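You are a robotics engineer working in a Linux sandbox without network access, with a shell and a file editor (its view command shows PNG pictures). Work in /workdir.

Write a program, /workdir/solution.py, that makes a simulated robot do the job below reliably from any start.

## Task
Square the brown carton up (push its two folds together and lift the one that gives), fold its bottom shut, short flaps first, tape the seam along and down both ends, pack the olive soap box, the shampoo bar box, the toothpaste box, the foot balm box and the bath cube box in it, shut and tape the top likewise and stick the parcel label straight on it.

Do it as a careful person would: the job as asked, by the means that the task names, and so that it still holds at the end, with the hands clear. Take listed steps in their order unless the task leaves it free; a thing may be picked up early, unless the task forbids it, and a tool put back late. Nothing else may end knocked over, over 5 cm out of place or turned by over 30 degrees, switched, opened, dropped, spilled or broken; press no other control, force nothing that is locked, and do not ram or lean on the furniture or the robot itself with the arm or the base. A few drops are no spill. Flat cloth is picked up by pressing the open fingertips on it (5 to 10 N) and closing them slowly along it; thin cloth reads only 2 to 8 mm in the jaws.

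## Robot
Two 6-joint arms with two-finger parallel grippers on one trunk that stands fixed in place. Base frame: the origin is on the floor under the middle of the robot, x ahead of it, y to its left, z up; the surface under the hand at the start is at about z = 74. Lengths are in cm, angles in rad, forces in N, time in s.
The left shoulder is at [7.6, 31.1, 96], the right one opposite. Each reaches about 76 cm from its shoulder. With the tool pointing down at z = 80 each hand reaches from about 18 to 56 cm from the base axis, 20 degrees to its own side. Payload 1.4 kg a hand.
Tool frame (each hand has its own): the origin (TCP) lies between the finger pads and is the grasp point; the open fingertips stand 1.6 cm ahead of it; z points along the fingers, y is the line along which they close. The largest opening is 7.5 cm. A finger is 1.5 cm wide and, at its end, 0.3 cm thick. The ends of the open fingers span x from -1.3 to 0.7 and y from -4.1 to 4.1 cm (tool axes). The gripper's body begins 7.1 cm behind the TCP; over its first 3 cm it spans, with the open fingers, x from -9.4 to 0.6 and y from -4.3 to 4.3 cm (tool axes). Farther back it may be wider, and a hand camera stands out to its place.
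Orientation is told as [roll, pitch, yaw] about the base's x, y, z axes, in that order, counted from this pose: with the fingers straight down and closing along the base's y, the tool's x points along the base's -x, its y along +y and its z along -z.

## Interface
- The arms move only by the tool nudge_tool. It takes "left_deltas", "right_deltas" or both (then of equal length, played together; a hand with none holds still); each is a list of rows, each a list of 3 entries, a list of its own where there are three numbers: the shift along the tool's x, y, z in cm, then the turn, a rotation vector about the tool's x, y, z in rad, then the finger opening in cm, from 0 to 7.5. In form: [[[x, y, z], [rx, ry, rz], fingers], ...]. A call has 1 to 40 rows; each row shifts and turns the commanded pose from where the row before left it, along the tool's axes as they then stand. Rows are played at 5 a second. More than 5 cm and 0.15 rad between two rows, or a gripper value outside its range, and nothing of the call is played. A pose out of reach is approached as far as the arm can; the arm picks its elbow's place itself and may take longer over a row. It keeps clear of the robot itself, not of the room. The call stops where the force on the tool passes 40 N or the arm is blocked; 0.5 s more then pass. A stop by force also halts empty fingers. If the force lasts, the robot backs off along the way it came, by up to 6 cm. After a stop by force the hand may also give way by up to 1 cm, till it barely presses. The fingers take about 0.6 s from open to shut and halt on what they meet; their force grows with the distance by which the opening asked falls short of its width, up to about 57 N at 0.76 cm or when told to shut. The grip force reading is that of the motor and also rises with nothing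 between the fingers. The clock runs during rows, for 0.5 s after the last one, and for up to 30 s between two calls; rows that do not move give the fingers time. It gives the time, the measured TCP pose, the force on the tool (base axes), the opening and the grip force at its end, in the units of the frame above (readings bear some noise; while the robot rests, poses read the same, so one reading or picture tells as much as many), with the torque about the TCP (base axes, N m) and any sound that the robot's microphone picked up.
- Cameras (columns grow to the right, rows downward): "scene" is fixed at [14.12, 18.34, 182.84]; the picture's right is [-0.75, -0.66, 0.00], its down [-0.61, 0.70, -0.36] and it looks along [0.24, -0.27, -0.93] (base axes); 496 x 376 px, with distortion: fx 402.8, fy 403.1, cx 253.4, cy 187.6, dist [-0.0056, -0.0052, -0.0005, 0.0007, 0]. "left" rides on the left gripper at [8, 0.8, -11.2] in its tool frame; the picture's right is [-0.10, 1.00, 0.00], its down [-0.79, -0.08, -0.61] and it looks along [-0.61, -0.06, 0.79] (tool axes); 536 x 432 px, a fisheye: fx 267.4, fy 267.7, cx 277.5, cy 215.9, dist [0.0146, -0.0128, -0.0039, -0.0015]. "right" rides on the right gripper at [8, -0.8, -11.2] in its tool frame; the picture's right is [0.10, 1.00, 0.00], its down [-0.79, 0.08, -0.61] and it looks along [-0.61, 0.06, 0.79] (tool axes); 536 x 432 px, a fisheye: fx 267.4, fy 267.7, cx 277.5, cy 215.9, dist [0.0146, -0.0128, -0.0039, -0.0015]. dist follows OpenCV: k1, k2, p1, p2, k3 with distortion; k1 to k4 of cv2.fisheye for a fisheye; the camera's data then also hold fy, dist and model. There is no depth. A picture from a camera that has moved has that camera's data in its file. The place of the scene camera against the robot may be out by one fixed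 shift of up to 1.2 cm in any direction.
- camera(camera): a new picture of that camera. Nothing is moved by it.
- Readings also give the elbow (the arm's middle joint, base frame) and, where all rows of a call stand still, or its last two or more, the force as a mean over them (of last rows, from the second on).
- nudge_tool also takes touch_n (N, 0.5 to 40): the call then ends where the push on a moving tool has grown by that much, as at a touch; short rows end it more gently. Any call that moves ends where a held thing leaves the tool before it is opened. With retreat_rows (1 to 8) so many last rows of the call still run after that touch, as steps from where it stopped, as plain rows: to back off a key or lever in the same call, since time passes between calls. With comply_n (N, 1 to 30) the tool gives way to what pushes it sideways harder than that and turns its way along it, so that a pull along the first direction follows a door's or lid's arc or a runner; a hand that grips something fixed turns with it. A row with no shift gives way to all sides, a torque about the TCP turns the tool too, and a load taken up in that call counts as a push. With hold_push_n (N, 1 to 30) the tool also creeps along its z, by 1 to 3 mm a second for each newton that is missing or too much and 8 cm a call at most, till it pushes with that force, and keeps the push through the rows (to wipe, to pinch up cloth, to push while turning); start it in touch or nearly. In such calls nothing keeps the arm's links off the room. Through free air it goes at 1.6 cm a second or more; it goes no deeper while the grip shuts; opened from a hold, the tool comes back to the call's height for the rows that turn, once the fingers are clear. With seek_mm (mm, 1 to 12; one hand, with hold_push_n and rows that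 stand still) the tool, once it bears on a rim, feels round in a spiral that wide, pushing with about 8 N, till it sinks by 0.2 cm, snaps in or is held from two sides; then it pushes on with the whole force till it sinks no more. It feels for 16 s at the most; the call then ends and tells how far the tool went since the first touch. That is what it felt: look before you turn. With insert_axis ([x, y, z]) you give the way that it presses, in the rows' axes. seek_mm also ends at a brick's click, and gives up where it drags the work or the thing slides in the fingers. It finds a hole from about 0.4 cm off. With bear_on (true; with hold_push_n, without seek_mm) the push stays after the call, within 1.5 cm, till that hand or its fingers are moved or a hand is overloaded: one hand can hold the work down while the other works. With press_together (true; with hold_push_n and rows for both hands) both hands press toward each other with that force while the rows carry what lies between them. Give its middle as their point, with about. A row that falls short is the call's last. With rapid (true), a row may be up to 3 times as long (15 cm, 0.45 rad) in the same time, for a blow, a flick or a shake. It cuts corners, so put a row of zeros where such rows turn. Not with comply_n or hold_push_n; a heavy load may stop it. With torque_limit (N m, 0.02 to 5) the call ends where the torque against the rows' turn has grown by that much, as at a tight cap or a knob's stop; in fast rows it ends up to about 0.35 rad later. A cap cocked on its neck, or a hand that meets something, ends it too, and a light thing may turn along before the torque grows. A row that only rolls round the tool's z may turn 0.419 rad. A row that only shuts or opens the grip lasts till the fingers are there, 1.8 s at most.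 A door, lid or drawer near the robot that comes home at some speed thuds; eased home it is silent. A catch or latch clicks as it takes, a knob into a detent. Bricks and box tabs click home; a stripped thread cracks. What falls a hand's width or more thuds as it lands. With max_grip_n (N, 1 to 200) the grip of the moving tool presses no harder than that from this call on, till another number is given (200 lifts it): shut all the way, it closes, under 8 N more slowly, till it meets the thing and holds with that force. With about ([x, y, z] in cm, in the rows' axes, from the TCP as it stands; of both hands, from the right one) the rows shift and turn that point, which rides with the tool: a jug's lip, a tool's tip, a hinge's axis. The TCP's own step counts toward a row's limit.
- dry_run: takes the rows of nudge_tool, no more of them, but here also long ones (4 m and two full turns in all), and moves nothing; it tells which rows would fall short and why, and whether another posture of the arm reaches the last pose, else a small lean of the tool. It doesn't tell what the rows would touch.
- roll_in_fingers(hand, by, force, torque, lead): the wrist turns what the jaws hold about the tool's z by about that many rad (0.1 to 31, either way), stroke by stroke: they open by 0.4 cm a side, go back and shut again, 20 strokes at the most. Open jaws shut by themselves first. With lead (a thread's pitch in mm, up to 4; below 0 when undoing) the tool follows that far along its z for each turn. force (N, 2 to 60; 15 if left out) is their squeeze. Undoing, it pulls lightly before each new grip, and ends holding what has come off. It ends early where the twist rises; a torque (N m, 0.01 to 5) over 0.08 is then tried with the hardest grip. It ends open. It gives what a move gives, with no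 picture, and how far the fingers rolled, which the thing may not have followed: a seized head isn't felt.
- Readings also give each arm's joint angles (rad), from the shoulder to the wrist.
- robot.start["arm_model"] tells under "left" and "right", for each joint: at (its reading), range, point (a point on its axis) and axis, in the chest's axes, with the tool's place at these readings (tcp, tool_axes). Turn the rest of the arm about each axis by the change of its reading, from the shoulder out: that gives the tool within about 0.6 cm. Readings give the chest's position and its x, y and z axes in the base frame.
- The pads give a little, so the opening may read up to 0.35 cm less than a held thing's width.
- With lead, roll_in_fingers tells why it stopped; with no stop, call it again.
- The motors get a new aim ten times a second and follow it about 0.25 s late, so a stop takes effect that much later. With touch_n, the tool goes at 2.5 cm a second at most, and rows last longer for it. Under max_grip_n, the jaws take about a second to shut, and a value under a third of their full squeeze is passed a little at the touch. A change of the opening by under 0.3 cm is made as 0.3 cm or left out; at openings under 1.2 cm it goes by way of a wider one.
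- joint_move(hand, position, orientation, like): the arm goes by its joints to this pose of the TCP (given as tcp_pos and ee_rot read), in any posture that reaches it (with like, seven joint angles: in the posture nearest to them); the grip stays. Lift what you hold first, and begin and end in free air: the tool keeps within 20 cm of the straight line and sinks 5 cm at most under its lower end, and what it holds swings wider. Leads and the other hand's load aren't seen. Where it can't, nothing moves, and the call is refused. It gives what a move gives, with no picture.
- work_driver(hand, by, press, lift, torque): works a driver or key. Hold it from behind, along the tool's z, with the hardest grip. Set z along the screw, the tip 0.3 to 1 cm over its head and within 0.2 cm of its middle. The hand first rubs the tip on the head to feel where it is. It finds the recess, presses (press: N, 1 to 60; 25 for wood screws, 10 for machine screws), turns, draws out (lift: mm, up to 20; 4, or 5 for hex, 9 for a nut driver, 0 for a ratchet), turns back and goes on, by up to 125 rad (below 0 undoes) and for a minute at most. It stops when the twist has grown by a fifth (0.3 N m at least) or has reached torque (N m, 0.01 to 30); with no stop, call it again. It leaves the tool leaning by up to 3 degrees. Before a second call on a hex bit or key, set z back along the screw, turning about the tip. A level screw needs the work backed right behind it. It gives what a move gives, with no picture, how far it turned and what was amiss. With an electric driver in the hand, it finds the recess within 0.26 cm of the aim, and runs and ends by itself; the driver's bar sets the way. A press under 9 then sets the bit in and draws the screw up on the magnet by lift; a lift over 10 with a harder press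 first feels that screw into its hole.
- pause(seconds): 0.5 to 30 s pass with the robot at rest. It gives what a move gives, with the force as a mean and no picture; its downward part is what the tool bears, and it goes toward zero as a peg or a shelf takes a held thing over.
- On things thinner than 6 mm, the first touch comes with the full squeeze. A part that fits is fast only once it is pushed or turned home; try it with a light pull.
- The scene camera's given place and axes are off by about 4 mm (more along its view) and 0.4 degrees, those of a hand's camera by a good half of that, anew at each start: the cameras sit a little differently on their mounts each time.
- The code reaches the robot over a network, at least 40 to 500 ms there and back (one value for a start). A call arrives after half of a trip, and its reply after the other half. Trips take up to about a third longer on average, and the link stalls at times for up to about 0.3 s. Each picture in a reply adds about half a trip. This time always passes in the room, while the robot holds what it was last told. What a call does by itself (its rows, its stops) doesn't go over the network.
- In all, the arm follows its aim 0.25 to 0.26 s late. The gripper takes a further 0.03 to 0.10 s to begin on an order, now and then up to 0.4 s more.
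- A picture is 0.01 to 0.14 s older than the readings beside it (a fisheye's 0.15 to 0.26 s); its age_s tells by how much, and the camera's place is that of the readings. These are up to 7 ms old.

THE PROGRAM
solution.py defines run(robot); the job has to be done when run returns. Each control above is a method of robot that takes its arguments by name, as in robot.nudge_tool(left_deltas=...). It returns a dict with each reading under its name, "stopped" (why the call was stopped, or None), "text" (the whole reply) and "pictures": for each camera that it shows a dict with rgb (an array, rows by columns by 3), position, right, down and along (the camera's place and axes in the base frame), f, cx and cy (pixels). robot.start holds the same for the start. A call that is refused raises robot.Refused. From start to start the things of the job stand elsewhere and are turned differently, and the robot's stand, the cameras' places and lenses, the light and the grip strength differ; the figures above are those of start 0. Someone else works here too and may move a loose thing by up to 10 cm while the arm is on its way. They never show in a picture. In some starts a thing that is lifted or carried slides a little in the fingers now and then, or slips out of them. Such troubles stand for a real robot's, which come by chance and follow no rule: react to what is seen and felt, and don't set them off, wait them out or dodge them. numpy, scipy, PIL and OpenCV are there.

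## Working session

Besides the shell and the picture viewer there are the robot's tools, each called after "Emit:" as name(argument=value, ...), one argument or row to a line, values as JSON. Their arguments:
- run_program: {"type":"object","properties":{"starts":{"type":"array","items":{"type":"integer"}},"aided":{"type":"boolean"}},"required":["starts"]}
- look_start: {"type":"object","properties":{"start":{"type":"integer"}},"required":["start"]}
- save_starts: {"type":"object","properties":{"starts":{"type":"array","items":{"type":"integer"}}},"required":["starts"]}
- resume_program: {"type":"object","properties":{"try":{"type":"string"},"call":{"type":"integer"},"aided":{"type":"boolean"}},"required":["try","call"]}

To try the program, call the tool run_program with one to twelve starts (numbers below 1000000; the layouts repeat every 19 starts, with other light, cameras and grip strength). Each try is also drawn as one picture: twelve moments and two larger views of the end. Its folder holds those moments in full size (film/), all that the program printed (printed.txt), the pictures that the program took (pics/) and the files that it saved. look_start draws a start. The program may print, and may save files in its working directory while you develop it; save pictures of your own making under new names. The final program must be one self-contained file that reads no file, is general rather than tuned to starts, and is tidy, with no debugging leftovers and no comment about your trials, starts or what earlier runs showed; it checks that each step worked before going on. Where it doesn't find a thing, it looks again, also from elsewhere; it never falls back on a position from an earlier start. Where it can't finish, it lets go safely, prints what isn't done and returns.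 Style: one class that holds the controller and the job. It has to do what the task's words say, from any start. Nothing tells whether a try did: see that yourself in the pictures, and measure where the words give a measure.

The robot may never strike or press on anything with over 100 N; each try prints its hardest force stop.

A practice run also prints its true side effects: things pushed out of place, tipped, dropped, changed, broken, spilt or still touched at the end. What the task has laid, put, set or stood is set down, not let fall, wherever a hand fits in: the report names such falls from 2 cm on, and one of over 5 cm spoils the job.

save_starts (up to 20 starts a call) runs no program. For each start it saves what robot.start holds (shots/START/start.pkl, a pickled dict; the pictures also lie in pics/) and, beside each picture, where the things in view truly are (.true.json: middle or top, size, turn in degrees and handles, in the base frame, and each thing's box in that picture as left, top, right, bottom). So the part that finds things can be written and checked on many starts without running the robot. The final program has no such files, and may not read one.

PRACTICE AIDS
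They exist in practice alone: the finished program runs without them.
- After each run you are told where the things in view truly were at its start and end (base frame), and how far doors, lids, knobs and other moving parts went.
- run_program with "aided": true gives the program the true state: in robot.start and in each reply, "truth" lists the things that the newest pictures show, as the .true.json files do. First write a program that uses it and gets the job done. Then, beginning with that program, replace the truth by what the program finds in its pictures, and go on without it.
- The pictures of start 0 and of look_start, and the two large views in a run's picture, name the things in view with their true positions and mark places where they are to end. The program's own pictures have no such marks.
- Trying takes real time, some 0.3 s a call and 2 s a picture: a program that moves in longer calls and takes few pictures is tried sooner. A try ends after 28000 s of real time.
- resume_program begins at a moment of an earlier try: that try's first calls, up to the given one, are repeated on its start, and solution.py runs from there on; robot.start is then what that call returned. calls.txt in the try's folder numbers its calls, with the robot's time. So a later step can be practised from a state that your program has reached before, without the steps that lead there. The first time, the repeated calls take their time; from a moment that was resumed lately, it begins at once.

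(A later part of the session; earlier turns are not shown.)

```bash
cd /workdir; sed -n 44,58p src/c_motion.py; cat src/e_job.py
```

```text
        if aim.push is not None and np.any(aim.push):
            torque += joint_torques(hand, q, aim.p + aim.R @ (TIP if aim.at is None else aim.at), aim.push)
        if load:
            torque += joint_torques(hand, q, aim.p + aim.R @ load.centre, load.weight * UP)
        if torque.any():
            torque *= min(1.0, MOST_LEAD / max(np.linalg.norm(chain(hand, q + torque / STIFFNESS)[2] - aim.p), 1.0))
        return chain(hand, q + torque / STIFFNESS - self.offsets[hand])[2:]

    def felt(self, hand, at=TIP):
        """The force that the tool puts on things at its point `at`, from how far the joints have given."""
        p, R = self.pose(hand)
        q = inverse_kinematics(hand, p, R)[0]
        torque = (inverse_kinematics(hand, *self.sent[hand])[0] - self.read_joints(hand)) * STIFFNESS
        load = self.held[hand]
        if load:

    # ---------------------------------------------------------------- squaring and turning the carton

    def start_job(self):
        self.carton = self.table = self.spots = self.gun_home = None
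        self.poses, self.packed = {}, []
        self.carrying = dict.fromkeys(SIDE)

    @staticmethod
    def site(name):
        return np.array(SITES[name][:2]), SITES[name][2]

    def is_at(self, name, cm=2.5, degrees=7):
        place, yaw = self.site(name)
        return (np.linalg.norm(self.carton.centre[:2] - place) < cm
                and abs(wrapped(bearing(self.carton.R[:, 0]) - yaw, 180)) < degrees)

    def note(self, tube):
        """Takes the carton to be there and in that shape."""
        self.carton, parts = tube, panels(tube)
        spread = (corners(parts) - tube.centre) @ tube.R
        low, high = spread.min(0), spread.max(0)
        self.blocks.update({"carton": [Block(tube.centre + tube.R @ (low + high) / 2, tube.R, (high - low) / 2)],
                            "walls": parts[:8], "short flaps": parts[8::2], "long flaps": parts[9::2]})

    def square_up(self):
        """Pushes the two folds together, lifts the right one and bends the walls up."""
        flat = self.carton
        u = flat.R[:, 0]
        v = np.cross(UP, u)
        fold = {hand: np.array([*(flat.centre - 19.5 * side * u)[:2], TABLE]) for hand, side in SIDE.items()}

        def prop(out, z=0.0, push=None, lean=30):
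            return fingertip(fold["left"] - out * u + z * UP, leaning(u, lean, -v), 0.0, push)

        def lifter(out, z, push=None, lean=18):
            return fingertip(fold["right"] + out * u + z * UP, leaning(-u, lean, -v), 0.0, push)

        def arc(angle, press, drive=3.0, radius=16.1):
            spoke = turned(v, -angle) @ u
            return lifter(radius * spoke @ u - 16.1, 0.3 + radius * spoke[2], drive * np.cross(spoke, v) - press * spoke)

        def bend(*steps):
            aims = [arc(*step) for step in steps]
            self.move(left=[prop(0, 0, max(-aim.push @ u, 2) * u - 1.5 * UP, np.interp(step[0], [55, 85], [30, 39]))
                            for step, aim in zip(steps, aims)], right=aims, step=1.5)

        def span():
            return np.linalg.norm(self.point("left") - self.point("right"))

        self.travel(left=prop(2.5, 4), right=lifter(2.5, 4))
        for height, lean, force in ((0.72, 18, 24), (0.3, -12, 27), (0.85, 18, 27), (0.55, 18, 30), (0.0, -12, 30)):
            self.move(left=[prop(2.3, 0.5), prop(2.3, 0, -2 * UP)],
                      right=[lifter(2.3, 0.5, None, lean), lifter(2.3, 0, -2 * UP, lean)], step=1.5)
            z = self.point("right")[2] - TABLE + height
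            asked = z + 0.5
            for _ in range(3 if height else 0):
                self.move(right=lifter(2.3, asked, None, lean))
                error = self.point("right")[2] - TABLE - z
                if abs(error) < 0.08:
                    break
                asked -= error
            self.move(left=[prop(0, 0, -1.5 * UP), prop(0, 0, 6 * u - 1.5 * UP)],
                      right=[lifter(0, z, None, lean), lifter(0, z, -6 * u, lean)], step=0.8)
            apart = span()
            for hand in SIDE:
                fold[hand] += (self.point(hand) - fold[hand]) @ u * u
            self.move(left=[prop(0, 0, f * u - 1.5 * UP) for f in (12, force)],
                      right=[lifter(-0.2, z + h, -f * unit(39 * u + h * UP), lean) for f, h in ((12, 2), (force, 3.5))],
                      step=1.5, rest=2)
            self.dbg("pop")  #dbg
            bend((25, 16, 1.5), (40, 10, 2.5))
            print("   span", F([apart, span()]))  #dbg
            if span() < apart - 1.2:
                break
            self.move(left=[prop(0, 0, 8 * u), prop(0, 0, 4 * u), prop(2, 1)],
                      right=[lifter(-0.3, 4, -8 * u), lifter(0, 0.6, -4 * u), lifter(2, 1.5)], step=1.5)
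        else:
            raise Trouble("the carton does not open")
        bend((55, 8), (70, 8), (82, 8), (94, 8))
        self.wait(5)
        self.dbg("up")  #dbg
        bend((80, 4, 1.5), (65, 2, 0.5), (50, 0, 0), (40, 0, 0, 17.5))
        self.move(left=[prop(2, 0.5), prop(5, 6)], right=self.shifted("right", 4 * u + 3 * UP))
        centre = (fold["left"] + fold["right"]) / 2 + WIDE * (np.cos(np.radians(44)) - 1) * u
        self.note(on_table(flat._replace(centre=centre, shear=44.0)))

    def stand_up(self, place, yaw):
        """Takes the lying carton by the upper flap that is next to be shut, and stands it with that flap on top."""
        start, sag, ways = self.carton, 7.0, {}
        upper = 1 if start.R[2, 1] > 0 else 3
        axis = start.R[:, 2]
        hinge = np.cross(axis, UP)
        pivot = np.array([*start.centre[:2], TABLE]) + ((corners(panels(start)) - start.centre) @ axis).min() * axis

        def carried(tilt, t=0.0, lift=0.0, swing=0.0, goal=place):
            raised = pivot + turned(hinge, tilt) @ (start.centre - pivot)
            R = turned(UP, t * swing) @ turned(hinge, tilt + (90 - tilt) * t) @ start.R
            return on_table(start._replace(centre=(1 - t) * raised + t * np.array([*goal, 0.0]), R=R), lift)

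        def way(bend, swing, goal):
            stages = [(carried(share * (bend - sag)), share * sag) for share in (0, 0, 0.33, 0.67, 1)]
            stages += [(carried(bend - sag, t, lift, swing, goal), bent) for t, lift, bent in
                       ((0, 2.5, sag), *((t, 3.2, sag) for t in (0.2, 0.4, 0.6, 0.8)), (1, 2.2, sag), (1, 0, 2))]
            return [(side_of(tube, upper)[0], flap_of(tube, upper, -bent).R) for tube, bent in stages]

        def body_clears(along, sweep, bend, side):
            flap, balls = flap_of(start, upper), hand_balls(3.0)
            balls = balls[balls[:, 2] < -6]
            R = flap.R @ turned(AHEAD, sweep) @ frame(-UP, [0, side, 0])
            centres = flap.centre + flap.R @ [0, along, 1.4] + balls[:, :3] @ np.array([R.T, (turned(hinge, bend) @ R).T])
            return min((block_distance(block, centres) - balls[:, 3]).min() for block in panels(start)[8:]) > 0.2

        def plan(hand, grip, swing, goal):
            along, sweep, bend, side = grip
            if (bend, swing, goal) not in ways:
                ways[bend, swing, goal] = way(bend, swing, goal)
            stages = ways[bend, swing, goal]
            gaps = [7.5, *(0.8 + 4.3 * np.sin(np.radians(share * bend)) for share in (1, 0.9, 0.55, 0.2)), *[0.0] * 7]
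            aims = [Aim(crease + R @ [0, along, 5.3 + 0.1 * min(k, 4)],
                        stages[max(k, 4)][1] @ turned(AHEAD, sweep) @ frame(-UP, [0, side, 0]), gap)
                    for k, ((crease, R), gap) in enumerate(zip(stages, gaps))]
            return [aims[0]._replace(p=aims[0].p - 6 * aims[0].R[:, 2]), *aims, Aim(aims[-1].p + 4.5 * UP, aims[-1].R, 4.0)]

        swing = wrapped(yaw - bearing(start.R[:, 0]), 180)
        middle = (start.centre - side_of(start, upper)[0]) @ flap_of(start, upper).R[:, 1]
        goals = [(np.hypot(x, y) / 20, tuple(np.add(place, (x, y)))) for x, y in ((0, 0), (-3, 3), (-3, -3))
                 if not x or self.table_margin([np.add(place, (x, y))]) > 10]
        grips = [(cost, grip) for cost, grip in
                 choices(graded((-7, -3.5, 0, 3.5, 7), middle, 8), graded(range(-60, 61, 15), 0, 120),
                         graded((10, 20, 30, 40, 50), 10, 20), graded((1, -1))) if body_clears(*grip)]
        options = choices(grips, graded((swing, swing / 2, swing - np.copysign(180, swing)), swing, 100), goals)
        hand, option = self.choose(SIDE, plan, options, "stand the carton up", ignore=CARTON)
        aims = plan(hand, *option)
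        self.travel(**{hand: aims[0]})
        self.move(**{hand: aims[1]}, step=2.0)
        self.move(**{hand: aims[2]}, rest=1, max_grip_n=200)
        self.move(**{hand: aims[3:6]}, step=1.5)
        self.fingers(hand, 0.0, max_grip_n=40)
        self.dbg("gripped", hand)  #dbg
        if self.opening(hand) < 0.12:
            raise Trouble("the carton's flap is not in the fingers")
        self.carrying[hand] = "carton", None
        self.move(**{hand: aims[6:-2]}, step=2.5, turn=0.09)
        self.dbg("turned", hand)  #dbg
        self.carrying[hand] = None
        self.move(**{hand: aims[-2]}, step=0.8)
        self.dbg("down", hand)  #dbg
        self.fingers(hand, 4.0)
        self.move(**{hand: aims[-1]}, step=2.0)
        self.note(carried(0, 1, 0, *option[-2:]))

    def ends(self, tube, first=0):
        """Which of two facing sides of the carton each hand is to work on."""
        leftmost = max((first, first + 2), key=lambda k: side_of(tube, k)[0][1])
        return {"left": leftmost, "right": (leftmost + 2) % 4}

    def lead_by_flaps(self, short, *legs):
        """Takes the standing carton by two facing flaps through stages, and rests after each leg but the last."""
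        start, stages = self.carton, [tube for leg in legs for tube in leg]
        sides = self.ends(stages[len(stages) // 2 - 1], 0 if short else 1)

        def plan(hand, side, sweep, bend, offset):
            def grasp(tube, gap, back=0.0):
                crease, (out, along, up) = side_of(tube, sides[hand])[0], flap_of(tube, sides[hand], -bend).R.T
                R = turned(along, 1.4 * back * (bend > 0)) @ turned(out, sweep) @ frame(-up, side * along)
                return Aim(crease + offset * along + 5.8 * up - bend * 0.1 * (gap > 0) * out + back * UP, R, gap)

            return [grasp(start, 4.5, 4.8), grasp(start, 4.5), *(grasp(tube, 0.0) for tube in stages),
                    grasp(stages[-1], 3.2), grasp(stages[-1], 3.2, 4.8)]

        options = choices(graded((1, -1)), graded(range(-50, 51, 10), 0, 60), graded((0, 5, 10, 15), 0, 20),
                          graded((0,) if short else (-7, -3.5, 0, 3.5, 7), 0, 30))
        chosen = self.choose_pair(plan, options, "take the carton by its flaps", CARTON)
        aims = {hand: iter(plan(hand, *chosen[hand])) for hand in SIDE}

        def following(count):
            return {hand: list(itertools.islice(aims[hand], count)) for hand in SIDE}

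        self.travel(**following(1))
        self.move(**following(1), step=2.0)
        self.move(**{hand: self.aim[hand]._replace(gap=0.0) for hand in SIDE}, rest=4, max_grip_n=45)
        self.dbg("gripped", *SIDE)  #dbg
        for leg in legs:
            self.move(**following(len(leg)), step=2.0, turn=0.08)
            self.dbg("led", *SIDE)  #dbg
            if leg is not legs[-1]:
                self.wait(10)
        self.move(**following(1), rest=2)
        self.move(**following(1), step=2.0)
        self.note(stages[-1])

    def on_the_way(self, place, yaw, t, shear):
        """The standing carton, so far on its way to a place."""
        start = self.carton
        return start._replace(centre=(1 - t) * start.centre + t * np.array([*place, start.centre[2]]), shear=shear,
                              R=turned(UP, t * wrapped(yaw - bearing(start.R[:, 0]), 180)) @ start.R)

    def shear_square(self, place, yaw):
        """Bends the standing carton past square, so that it stays square, and sets it there."""
        shear = self.carton.shear
        most = 138 if shear < 90 else 65
        past = [self.on_the_way(place, yaw - 0.35 * (angle - 90), 1, angle) for angle in np.linspace(90, most, 3)]
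        self.lead_by_flaps(True, [self.on_the_way(place, yaw, 0.5, (shear + 90) / 2), *past], past[1::-1])

    def swing_round(self, place, yaw):
        self.lead_by_flaps(False, [self.on_the_way(place, yaw, t, 90.0) for t in (0.25, 0.5, 0.75, 1)])

    def tip_over(self):
        """Lays the standing carton on its side: the left hand pushes, the right one stops its foot and lets it down."""
        _, d, n = self.seam()
        start = self.carton
        shift = next((far for far in range(4, 11) if self.table_margin([(start.centre + (far - 21) * n)[:2]]) > 5.5), 11)
        half, height = WIDE + CARD, 2 * HINGE[1] + FLAP + CARD / 2
        foot = np.array([*start.centre[:2], TABLE]) + (shift - half) * n

        def tipped(angle):
            turn = turned(d, -angle)
            return start._replace(centre=foot + turn @ (start.centre + shift * n - foot), R=turn @ start.R)

        def stop(hand, spin, lean, sweep):
            R = tilted(spin, lean, sweep, n)
            return [fingertip(foot + along * n + z * UP, R, 0.0)
                    for along, z in ((-shift - 3.5, 4.0), (-shift - 2, 1.6), (-0.3, 1.6), (-4, 3.0))]

        def tip(hand, option, angle, off=0.0):
            spot = ((2 * half + 0.3 + off) * n + (height - 2.0) * UP if hand == "left" else
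                    (2 * half - 4.5) * n + (height + 1.8 + off) * UP)
            return fingertip(foot + turned(d, -angle) @ spot, tilted(*option, -SIDE[hand] * n), 0.0)

        def plan(hand, *option):
            return [tip(hand, option, angle, 1.5) for angle in
                    ((0, 20, 35, 50, 50, 50) if hand == "left" else (20, 20, 35, 50, 70, 90))]

        options = choices(graded(range(0, 360, 30)), graded(range(20, 71, 10), 50, 80), graded(range(-45, 46, 15), 0, 90))
        self.blocks["walls"] = [panels(tipped(17))[k] for k in range(12)]
        stopping = stop("right", *self.choose(["right"], lambda *o: stop(*o)[2:], options, "stop the carton's foot",
                                              ignore=("carton", "short flaps", "long flaps"), need=-0.5, enough=0.5)[1])
        self.note(start)
        chosen = self.choose_pair(plan, options, "tip the carton", CARTON, count=20)

        def both(*angles):
            return {hand: [tip(hand, chosen[hand], angle) for angle in angles] for hand in SIDE}

        self.travel(left=tip("left", chosen["left"], 0, 3.0), right=stopping[0])
        self.move(right=stopping[1:3], step=1.2)
        self.dbg("slid", "right")  #dbg
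        self.move(left=both(0, 7, 14, 19)["left"], step=1.0)
        self.dbg("tilted", *SIDE)  #dbg
        self.note(tipped(19))
        self.move(right=stopping[3], step=2.0)
        self.travel(right=tip("right", chosen["right"], 19, 2.0), ignore=("carton",))
        self.move(**both(*range(22, 51, 7)), step=1.2)
        self.dbg("over", *SIDE)  #dbg
        self.move(right=both(58, 66, 74, 82, 90)["right"], step=1.2)
        self.dbg("down", *SIDE)  #dbg
        self.move(left=self.shifted("left", 4 * UP + 2 * n), right=tip("right", chosen["right"], 88, 4.0))
        self.note(on_table(tipped(90)))
```

```bash
cd /workdir; cat src/f_flaps.py src/y_job.py
```

```text
    # ---------------------------------------------------------------- shutting and taping

    def at_flap(self, k, posture, bent, push=0.0, off=0.0, along=0.0):
        """The aim that has the shut fingertips on the outside of a flap that is bent in so far."""
        spin, lean, sweep = posture
        crease, out = side_of(self.carton, k)
        flap = flap_of(self.carton, k, bent).R
        lean = min(lean, np.interp(bent, [10, 90], [80, 25]) if k % 2 else 171 - bent)
        R = tilted(spin, lean, sweep * np.interp(bent, [60, 130], [1, 0.3]), -out)
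        radius = 5.6 if k % 2 else 6.3
        edge = TIP + np.array([0.75, 0.3, 0.0]) * np.clip(-5 * flap[:, 0] @ R, -1, 1)
        spot = crease + radius * flap[:, 2] + (0.2 + off) * flap[:, 0] + along * self.seam()[1]
        return fingertip(spot, R, 0.0, -push * flap[:, 0], edge)

    def folding(self, angles):
        """Flaps that go through these angles, for each side its own, as obstacles that give way to the fingertips."""
        ways = [[flap_of(self.carton, k, bent) for bent in way] for k, way in angles.items()]
        return [Block(np.array([[flap.centre - 2.0 * flap.R[:, 0]] for flap in way]),
                      np.array([flap.R for flap in way]), way[0].half) for way in ways]

    def shut_short_flaps(self, **last):
        """Pushes the short flaps in and creases them, each hand to its last angle."""
        tube, sides = self.carton, self.ends(self.carton)

        def way(hand, count):
            return np.minimum(np.linspace(0, max(last.values()), count), last[hand])

        def plan(hand, *posture):
            return [self.at_flap(sides[hand], posture, 0, 0, 3.0),
                    *(self.at_flap(sides[hand], posture, bent, 4.5) for bent in way(hand, 6))]

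        self.blocks["short flaps"] = self.folding({sides[hand]: [0, *way(hand, 6)] for hand in SIDE})
        try:
            chosen = self.choose_pair(plan, FLAP_POSTURES, "fold the short flaps", ("carton", "walls", *BOXES),
                                      need=1.0, enough=2.0, count=20)
        finally:
            self.note(tube)

        def both(steps):
            return {hand: [self.at_flap(sides[hand], chosen[hand], *step) for step in steps(hand)] for hand in SIDE}

        self.travel(**both(lambda hand: [(0, 0, 3.0)]))
        self.move(**both(lambda hand: [(bent, min(4.5, bent / 5)) for bent in way(hand, 12)]), step=1.3)
        self.dbg("pushed", *SIDE)  #dbg
        self.wait(10)
        self.move(**both(lambda hand: [(last[hand] - back, 0, off) for back, off in
                                       ((12, 0), (30, 0), (45, 0), (58, 0), (60, 2))]), step=2.0)
        flaps = {sides[hand]: 0.75 * (last[hand] - 25) for hand in SIDE}
        self.note(tube._replace(flaps=tuple(flaps.get(k, 0) for k in range(4))))

    def pin_short_flap(self):
        """Presses the right short flap onto the boxes, hard enough to hold the carton still. Gives the way back."""
        top, d, across = self.seam()

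        def plan(_, *posture):
            return [fingertip(top + along * d - 2.3 * across + z * UP, tilted(*posture, d), 0.0, -push * UP)
                    for along, z, push in ((-13, 6, 0), (-8.6, 4, 0), (-8.6, 0, 8), (-8.6, -1.2, 22))]

        self.blocks["long flaps"] += [flap_of(self.carton, self.ends(self.carton, 1)["left"], bent) for bent in (25, 50, 70, 90)]
        options = choices(graded(range(0, 360, 15)), graded(range(-20, 21, 10), 10, 100), graded(range(-20, 21, 10), 0, 50))
        aims = plan("right", *self.choose(["right"], plan, options, "hold the short flap down",
                                          ignore=("carton", "walls", "short flaps", *BOXES), enough=1.5)[1])
        self.travel(right=aims[0])
        self.move(right=aims[1:], step=1.5)
        self.dbg("pinned", "right")  #dbg
        return aims[1::-1]

    def slipperiness(self, hand, k, along, posture):
        """How readily the fingertips slide on a long flap that they push, for the way the arm gives."""
        aim, flap = self.at_flap(k, posture, 15, 0, 0, along), flap_of(self.carton, k, 15).R
        q = inverse_kinematics(hand, aim.p, aim.R)[0]
        levers = joint_torques(hand, q, aim.p + aim.R @ aim.at, flap[:, [2, 0]])
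        give = levers.T @ (levers / STIFFNESS[:, None])
        steadiness = np.linalg.eigvalsh(np.linalg.pinv(give) + 1.25 * np.array([[0, 1], [1, 0]]))[0]
        return max(1.8 - steadiness, 0) + 5 * abs(give[0, 1])

    def shut_long_flaps(self):
        """Pushes the long flaps in: together, or the far one first while a short flap that stands up is held down."""
        tube, sides = self.carton, self.ends(self.carton, 1)
        steps = [(0, 0, 3.0), (0, 0, 0), (6, 2, 0), (12, 5, 0), *((bent, 8.5, 0) for bent in range(20, 91, 10)), (90, 16, 0)]
        back = [(75, 0, 0), (55, 0, 0), (45, 0, 2)]

        def aims(hand, option, part):
            return [self.at_flap(sides[hand], option[1], *step, option[0]) for step in part]

        def plan(hand, *option):
            return aims(hand, option, steps[:1] + steps[1::2])

        def push(hands, alongs):
            self.blocks["long flaps"] = self.folding({sides[hand]: [0] + [s[0] for s in steps[1::2]] for hand in hands})
            postures = choices(graded(range(0, 360, 20)), graded(range(40, 81, 10)), graded(range(-60, 61, 15), 0, 150))
            options = {hand: sorted((cost + self.slipperiness(hand, sides[hand], *option), option)
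                                    for cost, option in choices(alongs, postures)) for hand in hands}
            rules = dict(ignore=("carton", "walls", "short flaps", *BOXES), enough=2.0)
            try:
                if len(hands) == 2:
                    chosen = self.choose_pair(plan, options, "fold the long flaps", need=1.0, count=30, **rules)
                else:
                    chosen = dict([self.choose(hands, plan, options[hands[0]], "fold a long flap", **rules)])
            finally:
                self.note(self.carton)
            print("      slip", [F(self.slipperiness(h, sides[h], *o), 2) for h, o in chosen.items()])  #dbg
            print("      lead", [F(np.linalg.norm(self.command(h, aims(h, o, steps[-1:])[0])[0] - aims(h, o, steps[-1:])[0].p)) for h, o in chosen.items()])  #dbg
            self.travel(**{hand: aims(hand, option, steps[:1]) for hand, option in chosen.items()})
            for part in (steps[1:4], steps[4:6], steps[6:9], steps[9:]):
                self.move(**{hand: aims(hand, option, part) for hand, option in chosen.items()}, step=1.5)
                self.dbg("pushed", *chosen)  #dbg
            return chosen

        if tube.shut:
            away = self.pin_short_flap()
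            chosen = push(["left"], graded((-5, -3.5), -5, 5))
            self.note(tube._replace(flaps=tuple(0 if k == sides["right"] else 90 for k in range(4))))
            self.move(right=away, step=2.5)
            chosen.update(push(["right"], graded((-5, -3.5, -2), chosen["left"][0], 5)))
        else:
            chosen = push(SIDE, graded((0,)))
        self.wait(2)
        self.move(**{hand: aims(hand, option, back) for hand, option in chosen.items()}, step=2.0)
        self.note(tube._replace(flaps=(90, 50, 90, 50)))

    def seam(self):
        """The middle of the shut carton's top, the way along the seam toward the left, and the way across it."""
        d = self.carton.R[:, 0] * np.sign(self.carton.R[1, 0])
        return self.carton.centre + (HINGE[1] + CARD / 2) * UP, d, np.cross(d, UP)

    def hold_seam(self):
        """Presses both long flaps down with the left hand's two fingers."""
        top, d, _ = self.seam()

        def plan(hand, slant):
            return [fingertip(top + 7.5 * d + z * UP, leaning(-d, slant, d), gap, -push * UP, np.array([0.4, 0.0, 1.6]))
                    for z, gap, push in ((9, 7.5, 0), (4.5, 7.5, 0), (2.8, 6.6, 8), (0.1, 5.6, 16))]

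        option = self.choose(["left"], plan, choices(graded(range(0, 51, 10), 30, 40)), "hold the flaps down",
                             ignore=CARTON)[1]
        aims = plan("left", *option)
        self.travel(left=aims[0], ignore=("carton",))
        self.move(left=aims[1:], step=1.2, rest=2)
        self.note(self.carton._replace(flaps=(90, 90, 90, 90)))

    def roller(self, along, height, lean, forward=0.0, down=0.0, aside=0.0):
        """The aim that has the gun's roller there at the seam, its handle leaning forward, with that push."""
        top, d, across = self.seam()
        R = turned(d, 3.5) @ turned(across, -lean) @ np.column_stack([-UP, -d, -across])
        spot = top + along * d + height * UP + (aside + self.roller_offset) * across
        return self.gun_aim(spot - R @ GUN_ROLLER, R)._replace(push=forward * d - down * UP)

    def roll(self, *steps, step=1.5):
        """Takes the roller through these steps. Gives where it is then read: along the seam and over the top."""
        self.move(right=[self.roller(*s) for s in steps], step=step, turn=0.08)
        self.dbg_roller(steps[-1])  #dbg
        top, d, _ = self.seam()
        off = self.point("right", self.aim["right"].at) - top
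        return off @ d, off[2]

    def side_hold(self):
        """Aims for the left hand to press on the carton's top from the side, out of the gun's way."""
        top, d, across = self.seam()

        def plan(hand, along, spin, lean, sweep):
            R = tilted(spin, lean, sweep, -across)
            return [fingertip(top + along * d + 6.3 * across + z * UP, R, 0.0, -push * UP)
                    for z, push in ((3, 0), (0, 16))]

        later = self.joints_at("right", [self.roller(*s) for s in ((-2, 1.2, -5), (4, 1.2, 20), (10, 1.2, 42),
                                                                  (13, -6, 50), (19, -6, 35))])
        options = choices(graded((-3, 0, 3), 0, 20), graded(range(0, 360, 45)), graded(range(0, 46, 15), 30, 100),
                          graded(range(-45, 46, 15), 0, 100))
        found = self.ranked("left", plan, options, (*CARTON, "arm"), count=60)
        if not found:
            raise Trouble("there is no way to hold the carton for the tape")
        return max(found, key=lambda f: f[0] + min(2.5, self.arms_apart(
            "right", later, self.joints_at("left", f[2])[1], None, 0.0).min()))[2]

    def tape(self):
        """Lays one strip up the right end, along the seam and down the left end, and pulls it off there."""
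        d = self.seam()[1]
        end, leg = LONG + CARD + 1.2, 7.0
        self.roller_offset = 0.0
        steady = self.side_hold()
        self.travel(right=self.roller(-end - 3.5, 4, 8))
        self.hold_seam()
        self.dbg("hold", "left")  #dbg
        self.roll((-8, 4, -5), step=2.5)
        self.dbg_pictures()  #dbg
        _, level = self.roll((-8, 3.5, -5, 0, 0, -5.5), (-8, 1.2, -5, 0, 3, -5.5))
        self.roll((-8, level + 2, -5, 0, 0, -5.5), (-end - 3.5, level + 2, 6), (-end - 3.5, level - leg, -5), step=2.0)
        wall, _ = self.roll((-end, level - leg, -5), (-end, level - leg, -5, 4.5))
        self.dbg_pictures()  #dbg
        _, z = self.roll((wall, level - leg, -5, 7), (wall, level - 3.3, -5, 7, -1))
        self.roll((wall, 2 * level - 5.3 - z, -5, 6.5, -1))
        self.roll((wall, level - 2, -5, 0.8))
        for over in (0.7, 1.4, 2.1):
            along, z = self.roll((wall, level + over, -5, 0.5, -0.5), (wall + 2, level + over, -5, 0, -0.5))
            if along > wall + 1.4:
                break
        else:
            raise Trouble("the roller does not get onto the carton")
        self.roll((along, level, -5, 0.3, 2), (along, level, -5, 0.5, 9))
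        self.roll((wall + 9.5, level, -5, 1.5, 12))
        self.dbg_pictures()  #dbg
        self.move(left=self.shifted("left", 3 * UP + 1 * d))
        self.travel(left=steady[0]._replace(gap=0.0))
        self.move(left=steady[1], step=1.2)
        self.dbg("steady", "left")  #dbg
        far = wall + 2 * end
        self.roll((far - 10, level, 20, 1.5, 10), (far - 5.5, level, 42, 1, 9), step=2.0)
        self.dbg_pictures()  #dbg
        _, level = self.roll((far - 4, level, 50, 1, 7.5))
        for along in np.arange(far - 2.4, far + 3.5, 0.8):
            wall, z = self.roll((along, level, 50, 1, 7))
            if z < level - 1.2:
                break
        else:
            raise Trouble("the roller does not get off the carton")
        self.roll((wall, z, 50), (wall, level - 2.6, 50))
        wall, _ = self.roll((wall - 1.5, level - 2.6, 50, -3, 0.8))
        self.roll((wall, level - 2.4, 50, -5, 0.8), (wall, level - leg - 0.6, 50, -5, 1))
        self.dbg_pictures()  #dbg
        self.roll((wall, level - leg, 50), (wall + 1.5, level - leg, 40))
        for out in (3, 5, 7, 9, 11):
            self.roll((wall + out, level - leg + 0.3 * out, 30))
            if "snap" in self.last["text"]:
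                break
        self.move(left=steady[0])

    # ---------------------------------------------------------------- the job

    def withdraw(self):
        """Sets down what the hands carry, lets go of all else and takes the hands away."""
        for hand in SIDE:
            self.take_up(hand, self.aim[hand].gap)
            if self.carrying[hand] and self.opening(hand) < 1.2 and self.carrying[hand][0] != "label":
                self.held[hand] = self.carrying[hand] = None
        for hand in SIDE:
            if not self.carrying[hand] and np.abs(self.joints(hand) - PARKED).max() > 0.1:
                self.fingers(hand, 7.5 if self.opening(hand) > 1.2 else 3.0)
                back = [self.shifted(hand, by) for by in (2 * UP - 4 * self.aim[hand].R[:, 2], 5 * UP)]
                back = [aim for aim in back if self.rate(hand, [aim])[0] > 0.02]
                if back:
                    self.move(**{hand: back[0]}, step=1.5)
        for hand in SIDE:
            if self.carrying[hand] and self.carrying[hand][0] == "gun":
                self.lay_gun(self.poses["gun"])
            elif self.carrying[hand] and self.carrying[hand][0] in BOXES:
                self.put_aside(hand, self.carrying[hand][0])
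        self.park()

    def look_over(self):
        """Finds the carton and the loose things anew."""
        self.park()
        view = self.look("scene")
        for name in ("gun", *BOXES):
            if name not in self.packed:
                self.locate(name, view)

    def make_room(self):
        self.ready_gun()
        self.clear_site(wait=True)
        self.place_flat()
        self.clear_site()

    def open_carton(self):
        """Squares the carton up and stands it on the site with its bottom flaps on top."""
        for _ in range(8):
            tube, (place, yaw) = self.carton, self.site("fold")
            if tube.R[2, 2] > 0.5:
                if abs(tube.shear - 90) < 4:
                    return
                self.shear_square(place, yaw)
            elif tube.shear > 22:
                self.stand_up(place, yaw + 12)
            else:
                self.place_flat()
                self.square_up()
            self.park()
            self.see_carton(tube)
        raise Trouble("the carton does not stay square")

    def bring_to(self, name):
        for _ in range(3):
            if self.is_at(name):
                return
            tube = self.carton
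            self.swing_round(*self.site(name))
            self.park()
            self.see_carton(tube)

    def fold_shut(self):
        """Folds the flaps at the upper end, the short ones first."""
        for more in (0, 5, 8):
            self.bring_to("fold")
            if self.carton.shut:
                self.shut_short_flaps(left=152 + more, right=108)
            else:
                self.shut_short_flaps(left=152 + more, right=152 + more)
            self.park()
            self.see_carton()
            self.bring_to("tape")
            self.shut_long_flaps()
            self.park()
            if min(self.see_carton(flaps=20).flaps[1::2]) > 30:
                return
        raise Trouble("the long flaps do not go down")

    def tape_shut(self):
        """Tapes the seam at the upper end."""
        self.locate("gun")
        self.ready_gun()
        self.take_gun()
        self.tape()
        self.park("left")
        self.lay_gun(self.poses["gun"])
        self.park()
        if min(self.see_carton(flaps=20).flaps[1::2]) < 75:
            raise Trouble("the tape does not hold the flaps")
        self.dbg_inspect()  #dbg

    def turn_over(self):
        """Stands the carton on its taped bottom."""
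        if not self.carton.shut:
            self.note(self.carton._replace(R=self.carton.R * [1, -1, -1], shear=90.0, shut=True, flaps=(0, 0, 0, 0)))
        for _ in range(5):
            if self.carton.R[2, 2] > 0.5:
                return
            if self.carton.R[2, 2] < -0.5:
                self.tip_over()
            else:
                self.stand_up(*self.site("pack"))
            self.park()
            self.see_carton(*tumbled(self.carton))
        raise Trouble("the carton does not come to stand on its bottom")

    def pack_boxes(self):
        self.clear_site()
        self.bring_to("pack")
        for name in PLACES:
            if name not in self.packed:
                try:
                    self.pack(name)
                except NoWay:
                    self.fetch(name)
                    self.pack(name)
                self.packed.append(name)
                self.dbg_packed()  #dbg

    def stick_label(self):
        self.press_label(self.fetch_label())
        self.park()
        self.dbg_inspect()  #dbg
```

```bash
cd /workdir; cat src/g_boxes.py src/h_clear.py src/i_gun.py src/j_label.py
```

```text
    # ---------------------------------------------------------------- the boxes

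    @staticmethod
    def box_grip(box, quarter, pitch, offset, twist=0.0):
        """The tool's pose at a box, and the box's width between the fingers."""
        x = turned(UP, 90 * quarter) @ box.R[:, 0]
        R = turned(UP, twist) @ leaning(x, pitch, x)
        spot = box.centre + offset * x + (box.half[2] - 0.3) * UP
        return Aim(spot, R, 7.5), 2 * box.half[1 - quarter % 2]

    @staticmethod
    def before(aim, share):
        """An aim on the way to a grip, from which the hand's camera sees the box."""
        return aim._replace(p=aim.p + share * (2.5 * UP - 5.5 * aim.R[:, 2]))

    @staticmethod
    def as_load(box, aim):
        r = box.half.min()
        spread = [np.linspace(r - half, half - r, int(half / r + 0.99)) for half in box.half]
        centres = (box.centre + np.array(list(itertools.product(*spread))) @ box.R.T - aim.p) @ aim.R
        return Load(np.column_stack([centres, np.full(len(centres), r + 0.2)]), (box.centre - aim.p) @ aim.R, 0.7)

    def box_grips(self, name, hand, twists=(0,)):
        """The ways in which a hand can take a box, the best first."""
        box = self.blocks[name][0]

        def plan(_, *option):
            aim = self.box_grip(box, *option)[0]
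            return [self.before(aim, 1.0), self.before(aim, 0.5), aim, aim._replace(p=aim.p + 6 * UP)]

        spare = min(box.half[0] - 1.6, 2.6)
        options = choices(graded((0, 1, 2, 3) if box.half[0] < 3 else (0, 2)), graded(range(-50, 21, 10), -20, 200),
                          graded((-spare, 0, spare), 0, 10), graded(twists, 0, 25))
        return self.ranked(hand, plan, options, (name,), need=0.2, enough=1.0, count=len(options))

    def pick(self, hand, name, grip):
        """Takes a box and lifts it."""
        aim = self.box_grip(self.blocks[name][0], *grip)[0]
        self.travel(**{hand: self.before(aim, 1.0)}, rest=2)
        self.confirm(name, hand)
        box = self.blocks[name][0]
        aim, width = self.box_grip(box, *grip)
        self.move(**{hand: [self.before(aim, 0.6), aim]}, step=2.0)
        self.fingers(hand, 0.0, rest=5, max_grip_n=14)
        self.dbg("picked " + name, hand)  #dbg
        if abs(self.opening(hand) - width) > 0.6:
            raise Trouble(f"the {name} is not in the fingers")
        self.held[hand], self.carrying[hand] = self.as_load(box, self.box_grip(box, *grip[:3])[0]), (name, grip)
        del self.blocks[name]
        self.move(**{hand: self.shifted(hand, 6 * UP)}, step=2.0)

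    def let_go(self, hand, name, box, gap):
        self.held[hand] = self.carrying[hand] = None
        self.fingers(hand, gap)
        self.blocks[name], self.poses[name] = [box], np.array([*box.centre[:2], bearing(box.R[:, 0])])

    def pack(self, name):
        """Sets a box down at its place in the carton, leaning so that the hand keeps to the carton's middle."""
        hand, box = "left", self.blocks[name][0]
        along, side, inner, roll, height = PLACES[name]
        _, d, across = self.seam()
        floor = np.array([*self.carton.centre[:2], TABLE + 2 * CARD + height])

        def setting(grip, tilt, up, share=1.0, back=0.0):
            aim, width = self.box_grip(box, *grip[:3])
            lying = turned(UP, bearing(d) - bearing(box.R[:, 0]) - 90 * grip[0])
            turn = turned(d, -side * roll * share) @ turned(across, tilt) @ lying
            low = ((corners([box]) - box.centre) @ turn[2]).min()
            aside = side * (inner + width / 2) * across
            centre = floor + (along - back) * d + share * aside * np.cos(np.radians(1.6 * roll)) + (up - low) * UP
            flat = Block(floor + along * d + aside + box.half[2] * UP, lying @ box.R, box.half)
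            return Aim(centre + turn @ (aim.p - box.centre), turn @ aim.R, width + 1.1), flat

        def plan(_, grip, tilt, back):
            return [setting(grip, tilt, *step)[0] for step in
                    ((0.5,), (2, 1, back), (4.5, 1, back), (7.5, 0.75, back), (10.5, 0.5, back), (19.3 - height, 0.3, back))]

        grips = [(-score, option) for score, option, _ in self.box_grips(name, hand)]
        options = choices(grips, graded((-8, -4, 0, 4, 8), 0, 40), graded((0, -0.8), 0, 10))
        option = self.choose([hand], plan, options, "pack the " + name, ignore=("carton", *BOXES), need=0.1, enough=3)[1]
        aims = plan(hand, *option)
        print("      clear", [self.nearest(hand, a) for a in aims], "tcp", F([(aims[0].p - floor) @ v for v in (d, across, UP)]))  #dbg
        self.pick(hand, name, option[0])
        self.travel(left=aims[-1]._replace(gap=0.0))
        self.move(left=[aim._replace(gap=0.0) for aim in aims[-2::-1]], step=2.0)
        self.dbg("set " + name, hand)  #dbg
        self.let_go(hand, name, setting(*option[:2], 0)[1], aims[0].gap)
        self.move(left=[self.shifted(hand, 2.5 * UP), *aims[3:]])

    def put_aside(self, hand, name):
        """Sets a box down in a free spot: beside the site with the left hand, or within that hand's reach."""
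        box = level_block(*self.poses[name][:2], TABLE + BOXES[name][2] / 2, BOXES[name], self.poses[name][2])

        def lying(spot, turn):
            return level_block(*spot[:2], box.centre[2], BOXES[name], bearing(spot - SHOULDERS["left"]) + turn)

        def cost(spot, turn):
            points = outline([lying(spot, turn)], 3.0)
            if hand == "left" and points[:, 1].min() < 19 or self.table_margin([spot[:2]]) < box.half[0] + 3:
                return np.inf
            far = {each: np.linalg.norm((spot - SHOULDERS[each])[:2]) for each in SIDE}
            return (max(6 - self.room(points, (name,)), 0) ** 2 / 9 + abs(turn) / 60
                    + (abs(far["left"] - 42) if hand == "left" else max(far.values()) - 45) / 12)

        def setting(grip, spot, turn, half):
            aim, flat = self.box_grip(box, *grip[:3])[0], lying(spot, turn + half - 90 * (grip[0] % 2))
            return Aim(flat.centre + flat.R @ box.R.T @ (aim.p - box.centre), flat.R @ box.R.T @ aim.R, 7.5), flat

        def plan(_, grip, place, half):
            aim = setting(grip, *place, half)[0]
            return [aim, aim._replace(p=aim.p + 6 * UP)]

        if self.held[hand]:
            grips = [(0.0, self.carrying[hand][1])]
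        else:
            twists = (0, -15, 15) + (-24, 24) * int(box.half[1] < 2)
            grips = [(-score, option) for score, option, _ in self.box_grips(name, hand, twists)[:6]]
        places = sorted(((cost(spot, turn), (tuple(spot), turn)) for spot in self.spots for turn in (0, -30, 30, -60, 60)))
        options = choices(grips, [place for place in places[:60] if place[0] < 4], graded((0, 180)))
        option = self.choose([hand], plan, options, "move the " + name, ignore=(name,), need=0.3, enough=1.0)[1]
        if not self.held[hand]:
            self.pick(hand, name, option[0])
        down, over = plan(hand, *option)
        self.travel(**{hand: over._replace(gap=0.0)})
        self.move(**{hand: down._replace(gap=0.0)}, step=2.0)
        self.let_go(hand, name, setting(option[0], *option[1], option[2])[1], 7.5)
        self.move(**{hand: over})
        self.dbg_thing(name, self.poses[name])  #dbg

    # ---------------------------------------------------------------- making room

    def room(self, points, ignore=()):
        """The least distance of these points from the things."""
        return min(block_distance(block, points).min() for name, blocks in self.blocks.items()
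                   if name not in (*ignore, "robot") for block in blocks)

    def table_margin(self, points):
        return min(cv2.pointPolygonTest(self.table, (float(x), float(y)), True) for x, y in points)

    def drag(self, name):
        """Presses on a box that is too far off to be taken, and draws it nearer."""
        box = self.blocks[name][0]

        def plan(hand, toward, far, *posture):
            R = tilted(*posture, unit((box.centre - SHOULDERS[hand]) * [1, 1, 0]))
            top, way = box.centre + box.half[2] * UP, heading(toward)
            return [fingertip(top + along * way + z * UP, R, 0.0, -push * UP + pull * way) for along, z, push, pull in
                    ((0, 3, 0, 0), (0, 0, 4, 0), (far, 0, 4, 2), (far, 3, 0, 0))]

        def cost(toward, far):
            points = outline([box]) + np.linspace(0.3, 1, 4)[:, None, None] * far * heading(toward)
            nearest = np.linalg.norm((box.centre + far * heading(toward) - SHOULDERS["left"])[:2])
            return nearest / 5 + 3 * max(1.5 - self.room(points, (name,)), 0)

        ways = sorted((cost(toward, far), (toward, far)) for toward in range(60, 241, 15) for far in (5, 8, 11))
        options = [(price, (*way, *posture)) for price, (way, *posture) in
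                   choices(ways[:6], graded((180, 0)), graded(range(30, 76, 5), 30, 60), graded((0,)))]
        hand, option = self.choose(SIDE, plan, options, "reach the " + name, ignore=(name,), enough=1.0)
        aims = plan(hand, *option)
        self.travel(**{hand: aims[0]})
        self.move(**{hand: aims[1:]}, step=1.2)
        self.locate(name)

    def fetch(self, name):
        """Brings a box to the left of the site, if need be by way of the right hand."""
        for _ in range(4):
            try:
                return self.put_aside("left", name)
            except NoWay:
                self.park("left")
            try:
                if np.linalg.norm(self.poses[name][:2] - SHOULDERS["left"][:2]) < 52:
                    raise NoWay
                self.put_aside("right", name)
                self.park("right")
            except NoWay:
                self.drag(name)
        raise Trouble(f"the {name} cannot be fetched")

    def clear_site(self, wait=False):
        """Moves the boxes that are in the carton's way, and those that are far off."""
        def far(name):
            return np.linalg.norm(self.poses[name][:2] - SHOULDERS["left"][:2])

        for name in sorted(set(BOXES) - set(self.packed), key=far):
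            if corners(self.blocks[name])[:, 1].min() < 17 or far(name) > 58:
                try:
                    self.fetch(name)
                except NoWay:
                    if not wait:
                        raise

    def place_flat(self):
        """Brings the flat carton to where both hands reach its folds."""
        def cost(pose):
            sweep = moved([level_block(0, 0, 78, (39, 26, 8)), level_block(0, 0, 78, (52, 8, 8))], *pose)
            off = (pose - [*place, yaw]) / [2.0 if pose[0] < place[0] else 3.5, 6.0, 12.0]
            return off @ off + max(2.5 - self.room(outline(sweep), CARTON), 0) ** 2

        place, yaw = self.site("flat")
        best = min((np.array([*place + [x, y], yaw]) for x in (-1, 0, 2) for y in range(-4, 11, 2)), key=cost)
        for _ in range(3):
            self.locate("flat")
            if cost(self.poses["flat"]) < cost(best) + 1.2:
                return
            self.slide_flat(best[:2], best[2])
        self.locate("flat")

    def slide_flat(self, place, yaw):
        """Presses on the flat carton with both hands and slides it to a place, round what is in the way."""
        start = self.carton
        shift, swing = np.array([*(place - start.centre[:2]), 0.0]), wrapped(yaw - bearing(start.R[:, 0]))

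        def slid(x, y, turn):
            return start._replace(centre=start.centre + shift * [x, y, 0], R=turned(UP, turn * swing) @ start.R)

        def way(via):
            return [slid(*shares) for shares in (*np.linspace(0, via, 4)[1:], *np.linspace(via, 1, 4)[1:])]

        def worth(via):
            rooms = [min(self.room(outline(panels(tube)), CARTON), 3.0) for tube in way(via)]
            return sum(rooms) - np.abs(np.array(via) - 0.5).sum()

        stages = way(max(itertools.product((0.5, 0.0, 1.0), repeat=3), key=worth))

        def plan(hand, along, *posture):
            def pressing(tube, z, push):
                spot = np.array([*(tube.centre - SIDE[hand] * along * tube.R[:, 0])[:2], TABLE + 3 * CARD + z])
                R = tube.R @ start.R.T @ tilted(*posture, heading(-40 * SIDE[hand]))
                return fingertip(spot, R, 2.0, -push * UP)

            aims = [pressing(tube, 0, 7) for tube in (start, *stages)]
            pulls = [b._replace(push=b.push + 2.2 * unit(b.p + b.R @ TIP - a.p - a.R @ TIP + 1e-6))
                     for a, b in itertools.pairwise(aims)]
            return [pressing(start, 4, 0), aims[0], *pulls, aims[-1], pressing(stages[-1], 0, 0), pressing(stages[-1], 4, 0)]

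        options = choices(graded((8, 12, 16), 12, 30), graded((0, 180)), graded(range(0, 51, 10), 0, 60), graded((0,)))
        chosen = self.choose_pair(plan, options, "slide the flat carton", CARTON, need=0.0, enough=0.0)
        aims = {hand: plan(hand, *chosen[hand]) for hand in SIDE}
        self.travel(**{hand: aims[hand][0] for hand in SIDE})
        self.confirm("flat", "scene")
        self.move(**{hand: aims[hand][1] for hand in SIDE}, step=1.5)
        self.dbg("pressed", *SIDE)  #dbg
        self.move(**{hand: aims[hand][2:-3] for hand in SIDE}, step=1.5, rest=2)
        self.dbg("slid", *SIDE)  #dbg
        self.move(**{hand: aims[hand][-3:] for hand in SIDE}, step=1.5)
        self.set_pose("flat", [*place, yaw])

    # ---------------------------------------------------------------- the tape gun

    @staticmethod
    def gun_aim(centre, R, lean=18, side=1, gap=0.0):
        """The tool at the gun's handle, leaning toward its nose; for taping, with the camera on that side (1)."""
        hold = leaning(AHEAD, lean, side * AHEAD)
        return Aim(centre + R @ GUN_GRIP, R @ hold, gap, None, hold.T @ (GUN_ROLLER - GUN_GRIP))

    def at_gun(self, pose, grip, *heights, gap=0.0):
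        """The aims at and over the gun as it lies there."""
        return [self.gun_aim(np.array([*pose[:2], 76.9 + z]), turned(UP, pose[2]), *grip, gap) for z in heights]

    def take_gun(self, grip=(18, 1), lift=8):
        self.travel(right=self.at_gun(self.poses["gun"], grip, 8, gap=6.0), rest=2)
        self.confirm("gun", "right")
        if self.gun_home is None:
            self.gun_home = self.poses["gun"]
        self.move(right=self.at_gun(self.poses["gun"], grip, 4, 0, gap=6.0), step=2.0)
        self.fingers("right", 3.2, rest=1, max_grip_n=200)
        self.fingers("right", 0.0)
        self.dbg("gun", "right")  #dbg
        if abs(self.opening("right") - 2.2) > 0.4:
            raise Trouble("the tape gun's handle is not in the fingers")
        hold = self.gun_aim(np.zeros(3), np.eye(3), *grip)
        balls = np.column_stack([(GUN_BALLS[:, :3] - hold.p) @ hold.R, GUN_BALLS[:, 3]])
        self.held["right"] = Load(balls, (np.array([1.0, 0.0, -0.3]) - hold.p) @ hold.R, 4.5)
        self.carrying["right"] = "gun", grip
        del self.blocks["gun"]
        self.move(right=self.at_gun(self.poses["gun"], grip, lift), step=2.0)

    def lay_gun(self, pose, lift=7):
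        over, near, down = self.at_gun(pose, self.carrying["right"][1], lift, 1.5, 0)
        self.travel(right=over)
        self.move(right=near, step=2.0)
        self.move(right=down._replace(push=-5.5 * UP), step=0.5)
        self.held["right"] = self.carrying["right"] = None
        self.move(right=down)
        self.fingers("right", 6.0)
        self.set_pose("gun", pose)
        self.move(right=self.shifted("right", 8 * UP))
        self.dbg_thing("gun", pose)  #dbg

    def shift_gun(self, pose):
        """Lays the gun there, by whichever grip serves both places."""
        def plan(_, *grip):
            return [aim for place in (self.poses["gun"], pose) for aim in self.at_gun(place, grip, 8, 0, gap=6.0)]

        options = choices(graded((10, 20, 30, 40), 20, 40), graded((-1, 1)))
        self.take_gun(self.choose(["right"], plan, options, "move the tape gun", ignore=("gun", "table", *CARTON))[1], 4)
        self.lay_gun(pose, 4)

    def ready_gun(self):
        """Sees to it that the gun lies out of the way, and such that the hand can take it for taping."""
        def plan(_, *pose):
            return self.at_gun(pose, (18, 1), 8, 0, gap=6.0)

        def fits(pose, slack):
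            points = outline(moved(bulk_of("gun"), *pose)[::8], 4.0)
            return (self.rate("right", plan("right", *pose), ("gun", "table", *CARTON))[0] > 0.02 + 0.06 * slack
                    and block_distance(site, points).min() > 2 * slack and self.room(points, ("gun",)) > 3 * slack - 1
                    and (not slack or self.table_margin([pose[:2]]) > min(margin, 6)))

        home = self.poses["gun"]
        site = level_block(*self.site("flat")[0], TABLE, (36, 52, 20))
        margin = self.table_margin([home[:2]])
        if not fits(home, 0):
            options = choices(graded(range(-12, 13, 3), 0, 10), graded(range(-21, 10, 3), 0, 10), graded(range(0, 71, 5), 0, 40))
            pose = next((home + change for _, change in options if fits(home + change, 1)), None)
            if pose is None:
                raise Trouble("there is no room for the tape gun")
            self.shift_gun(pose)

    def return_gun(self):
        """Lays the gun back where it was."""
        for _ in range(3):
            self.locate("gun")
            off = self.poses["gun"] - self.gun_home
            if np.hypot(*off[:2]) < 2.0 and abs(wrapped(off[2])) < 12:
                return
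            self.shift_gun(self.gun_home)
        raise Trouble("the tape gun does not come to lie where it was")

    # ---------------------------------------------------------------- the label

    @staticmethod
    def pinch(spot, way, posture, gap=0.0):
        """The aim that has the fingertips over and under a level sheet, whose far end lies that way."""
        skew, pitch, side = posture
        z = turned(UP, skew) @ way
        return fingertip(spot, turned(np.cross(UP, way), pitch) @ frame(z, side * np.cross(UP, z)), gap)

    def peeling(self, posture):
        """The aims that take the label by its free end and draw it off the feeder."""
        middle, way = np.array([*self.poses["feeder"][:2], 81.5]), heading(self.poses["feeder"][2])
        return [self.pinch(middle - (4 + back) * way + z * UP, way, posture, gap) for back, z, gap in
                ((7, 1.5, 2.5), (3.5, 0, 2.5), (0, 0, 2.5), (3, 1, 0.0), (8, 7, 0.0), (9, 13, 0.0))]

    def label_place(self, side):
        """The label's middle, on a long flap of the shut carton."""
        return self.seam()[0] + 3.0 * side * self.carton.R[:, 1]

    def laying(self, posture, side, end):
        """The aims that set the label's far end on the carton, lower it and draw the fingers off it."""
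        way = end * self.seam()[1]
        far = self.label_place(side) + LABEL[0] / 2 * way
        steps = [(45, 0, 4, 0.0), *((angle, 0, 0, 0.0) for angle in (45, 35, 25, 15, 8)),
                 (8, 0, 0.7, 1.5), (8, 5, 0.7, 1.5), (8, 5, 5, 1.5)]
        return [self.pinch(far - (9.5 * heading(angle)[0] + back) * way + (9.5 * heading(angle)[1] + z) * UP, way, posture, gap)
                for angle, back, z, gap in steps]

    def fetch_label(self):
        """Takes the label off the feeder and lays it on the carton."""
        self.locate("feeder")
        postures = choices(graded(range(-30, 31, 10), 0, 60), graded((20, 27, 34), 27, 20), graded((-1, 1)))
        postures = [(-score, option) for score, option, _ in
                    self.ranked("right", lambda _, *o: self.peeling(o), postures, ("feeder",), count=len(postures))]
        options = choices(postures, graded((1, -1), 1, 2), graded((-1, 1)))
        option = self.choose(["right"], lambda _, *o: self.laying(*o), options, "lay the label", ignore=CARTON)[1]
        self.travel(right=self.peeling(option[0])[0], rest=2)
        self.confirm("feeder", "right")
        aims = self.peeling(option[0])
        self.move(right=aims[1:3], step=1.2, rest=1)
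        self.fingers("right", 0.0, rest=5, max_grip_n=30)
        self.dbg_label("pinched")  #dbg
        self.move(right=aims[3:], step=1.2)
        self.dbg_label("peeled")  #dbg
        droop = self.aim["right"].R.T @ (heading(self.poses["feeder"][2]) - 0.8 * UP)
        self.held["right"] = Load(np.array([(*(TIP + far * droop), 3.0) for far in (3, 6)]), TIP, 0.0)
        aims = self.laying(*option)
        self.travel(right=aims[0], ignore=CARTON[:1])
        self.held["right"] = None
        self.dbg_label("over")  #dbg
        self.move(right=aims[1:6], step=1.0, rest=1)
        self.dbg_label("laid")  #dbg
        self.move(right=aims[6], rest=3)
        self.move(right=aims[7:], step=1.0)
        self.dbg_label("left")  #dbg
        return self.label_place(option[1])

    def press_label(self, middle):
        """Presses the label on, from its middle out."""
        d = self.seam()[1]

        def plan(_, spin, lean):
            R = tilted(spin, lean, 0, d)
            return [fingertip(middle + along * d + z * UP, R, 4.0, -push * UP) for along in (0, 4.3, -4.3)
                    for z, push in ((2, 0), (0, 0), (0, 12), (0, 0), (2, 0))]

        options = choices(graded((0, 180)), graded(range(-30, 31, 10), 0, 40))
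        hand, option = self.choose(SIDE, plan, options, "press the label on", ignore=CARTON)
        aims = plan(hand, *option)
        self.travel(**{hand: aims[0]}, ignore=CARTON[:1])
        self.move(**{hand: aims[1:]}, step=1.2)
        self.dbg_label("pressed")  #dbg
```

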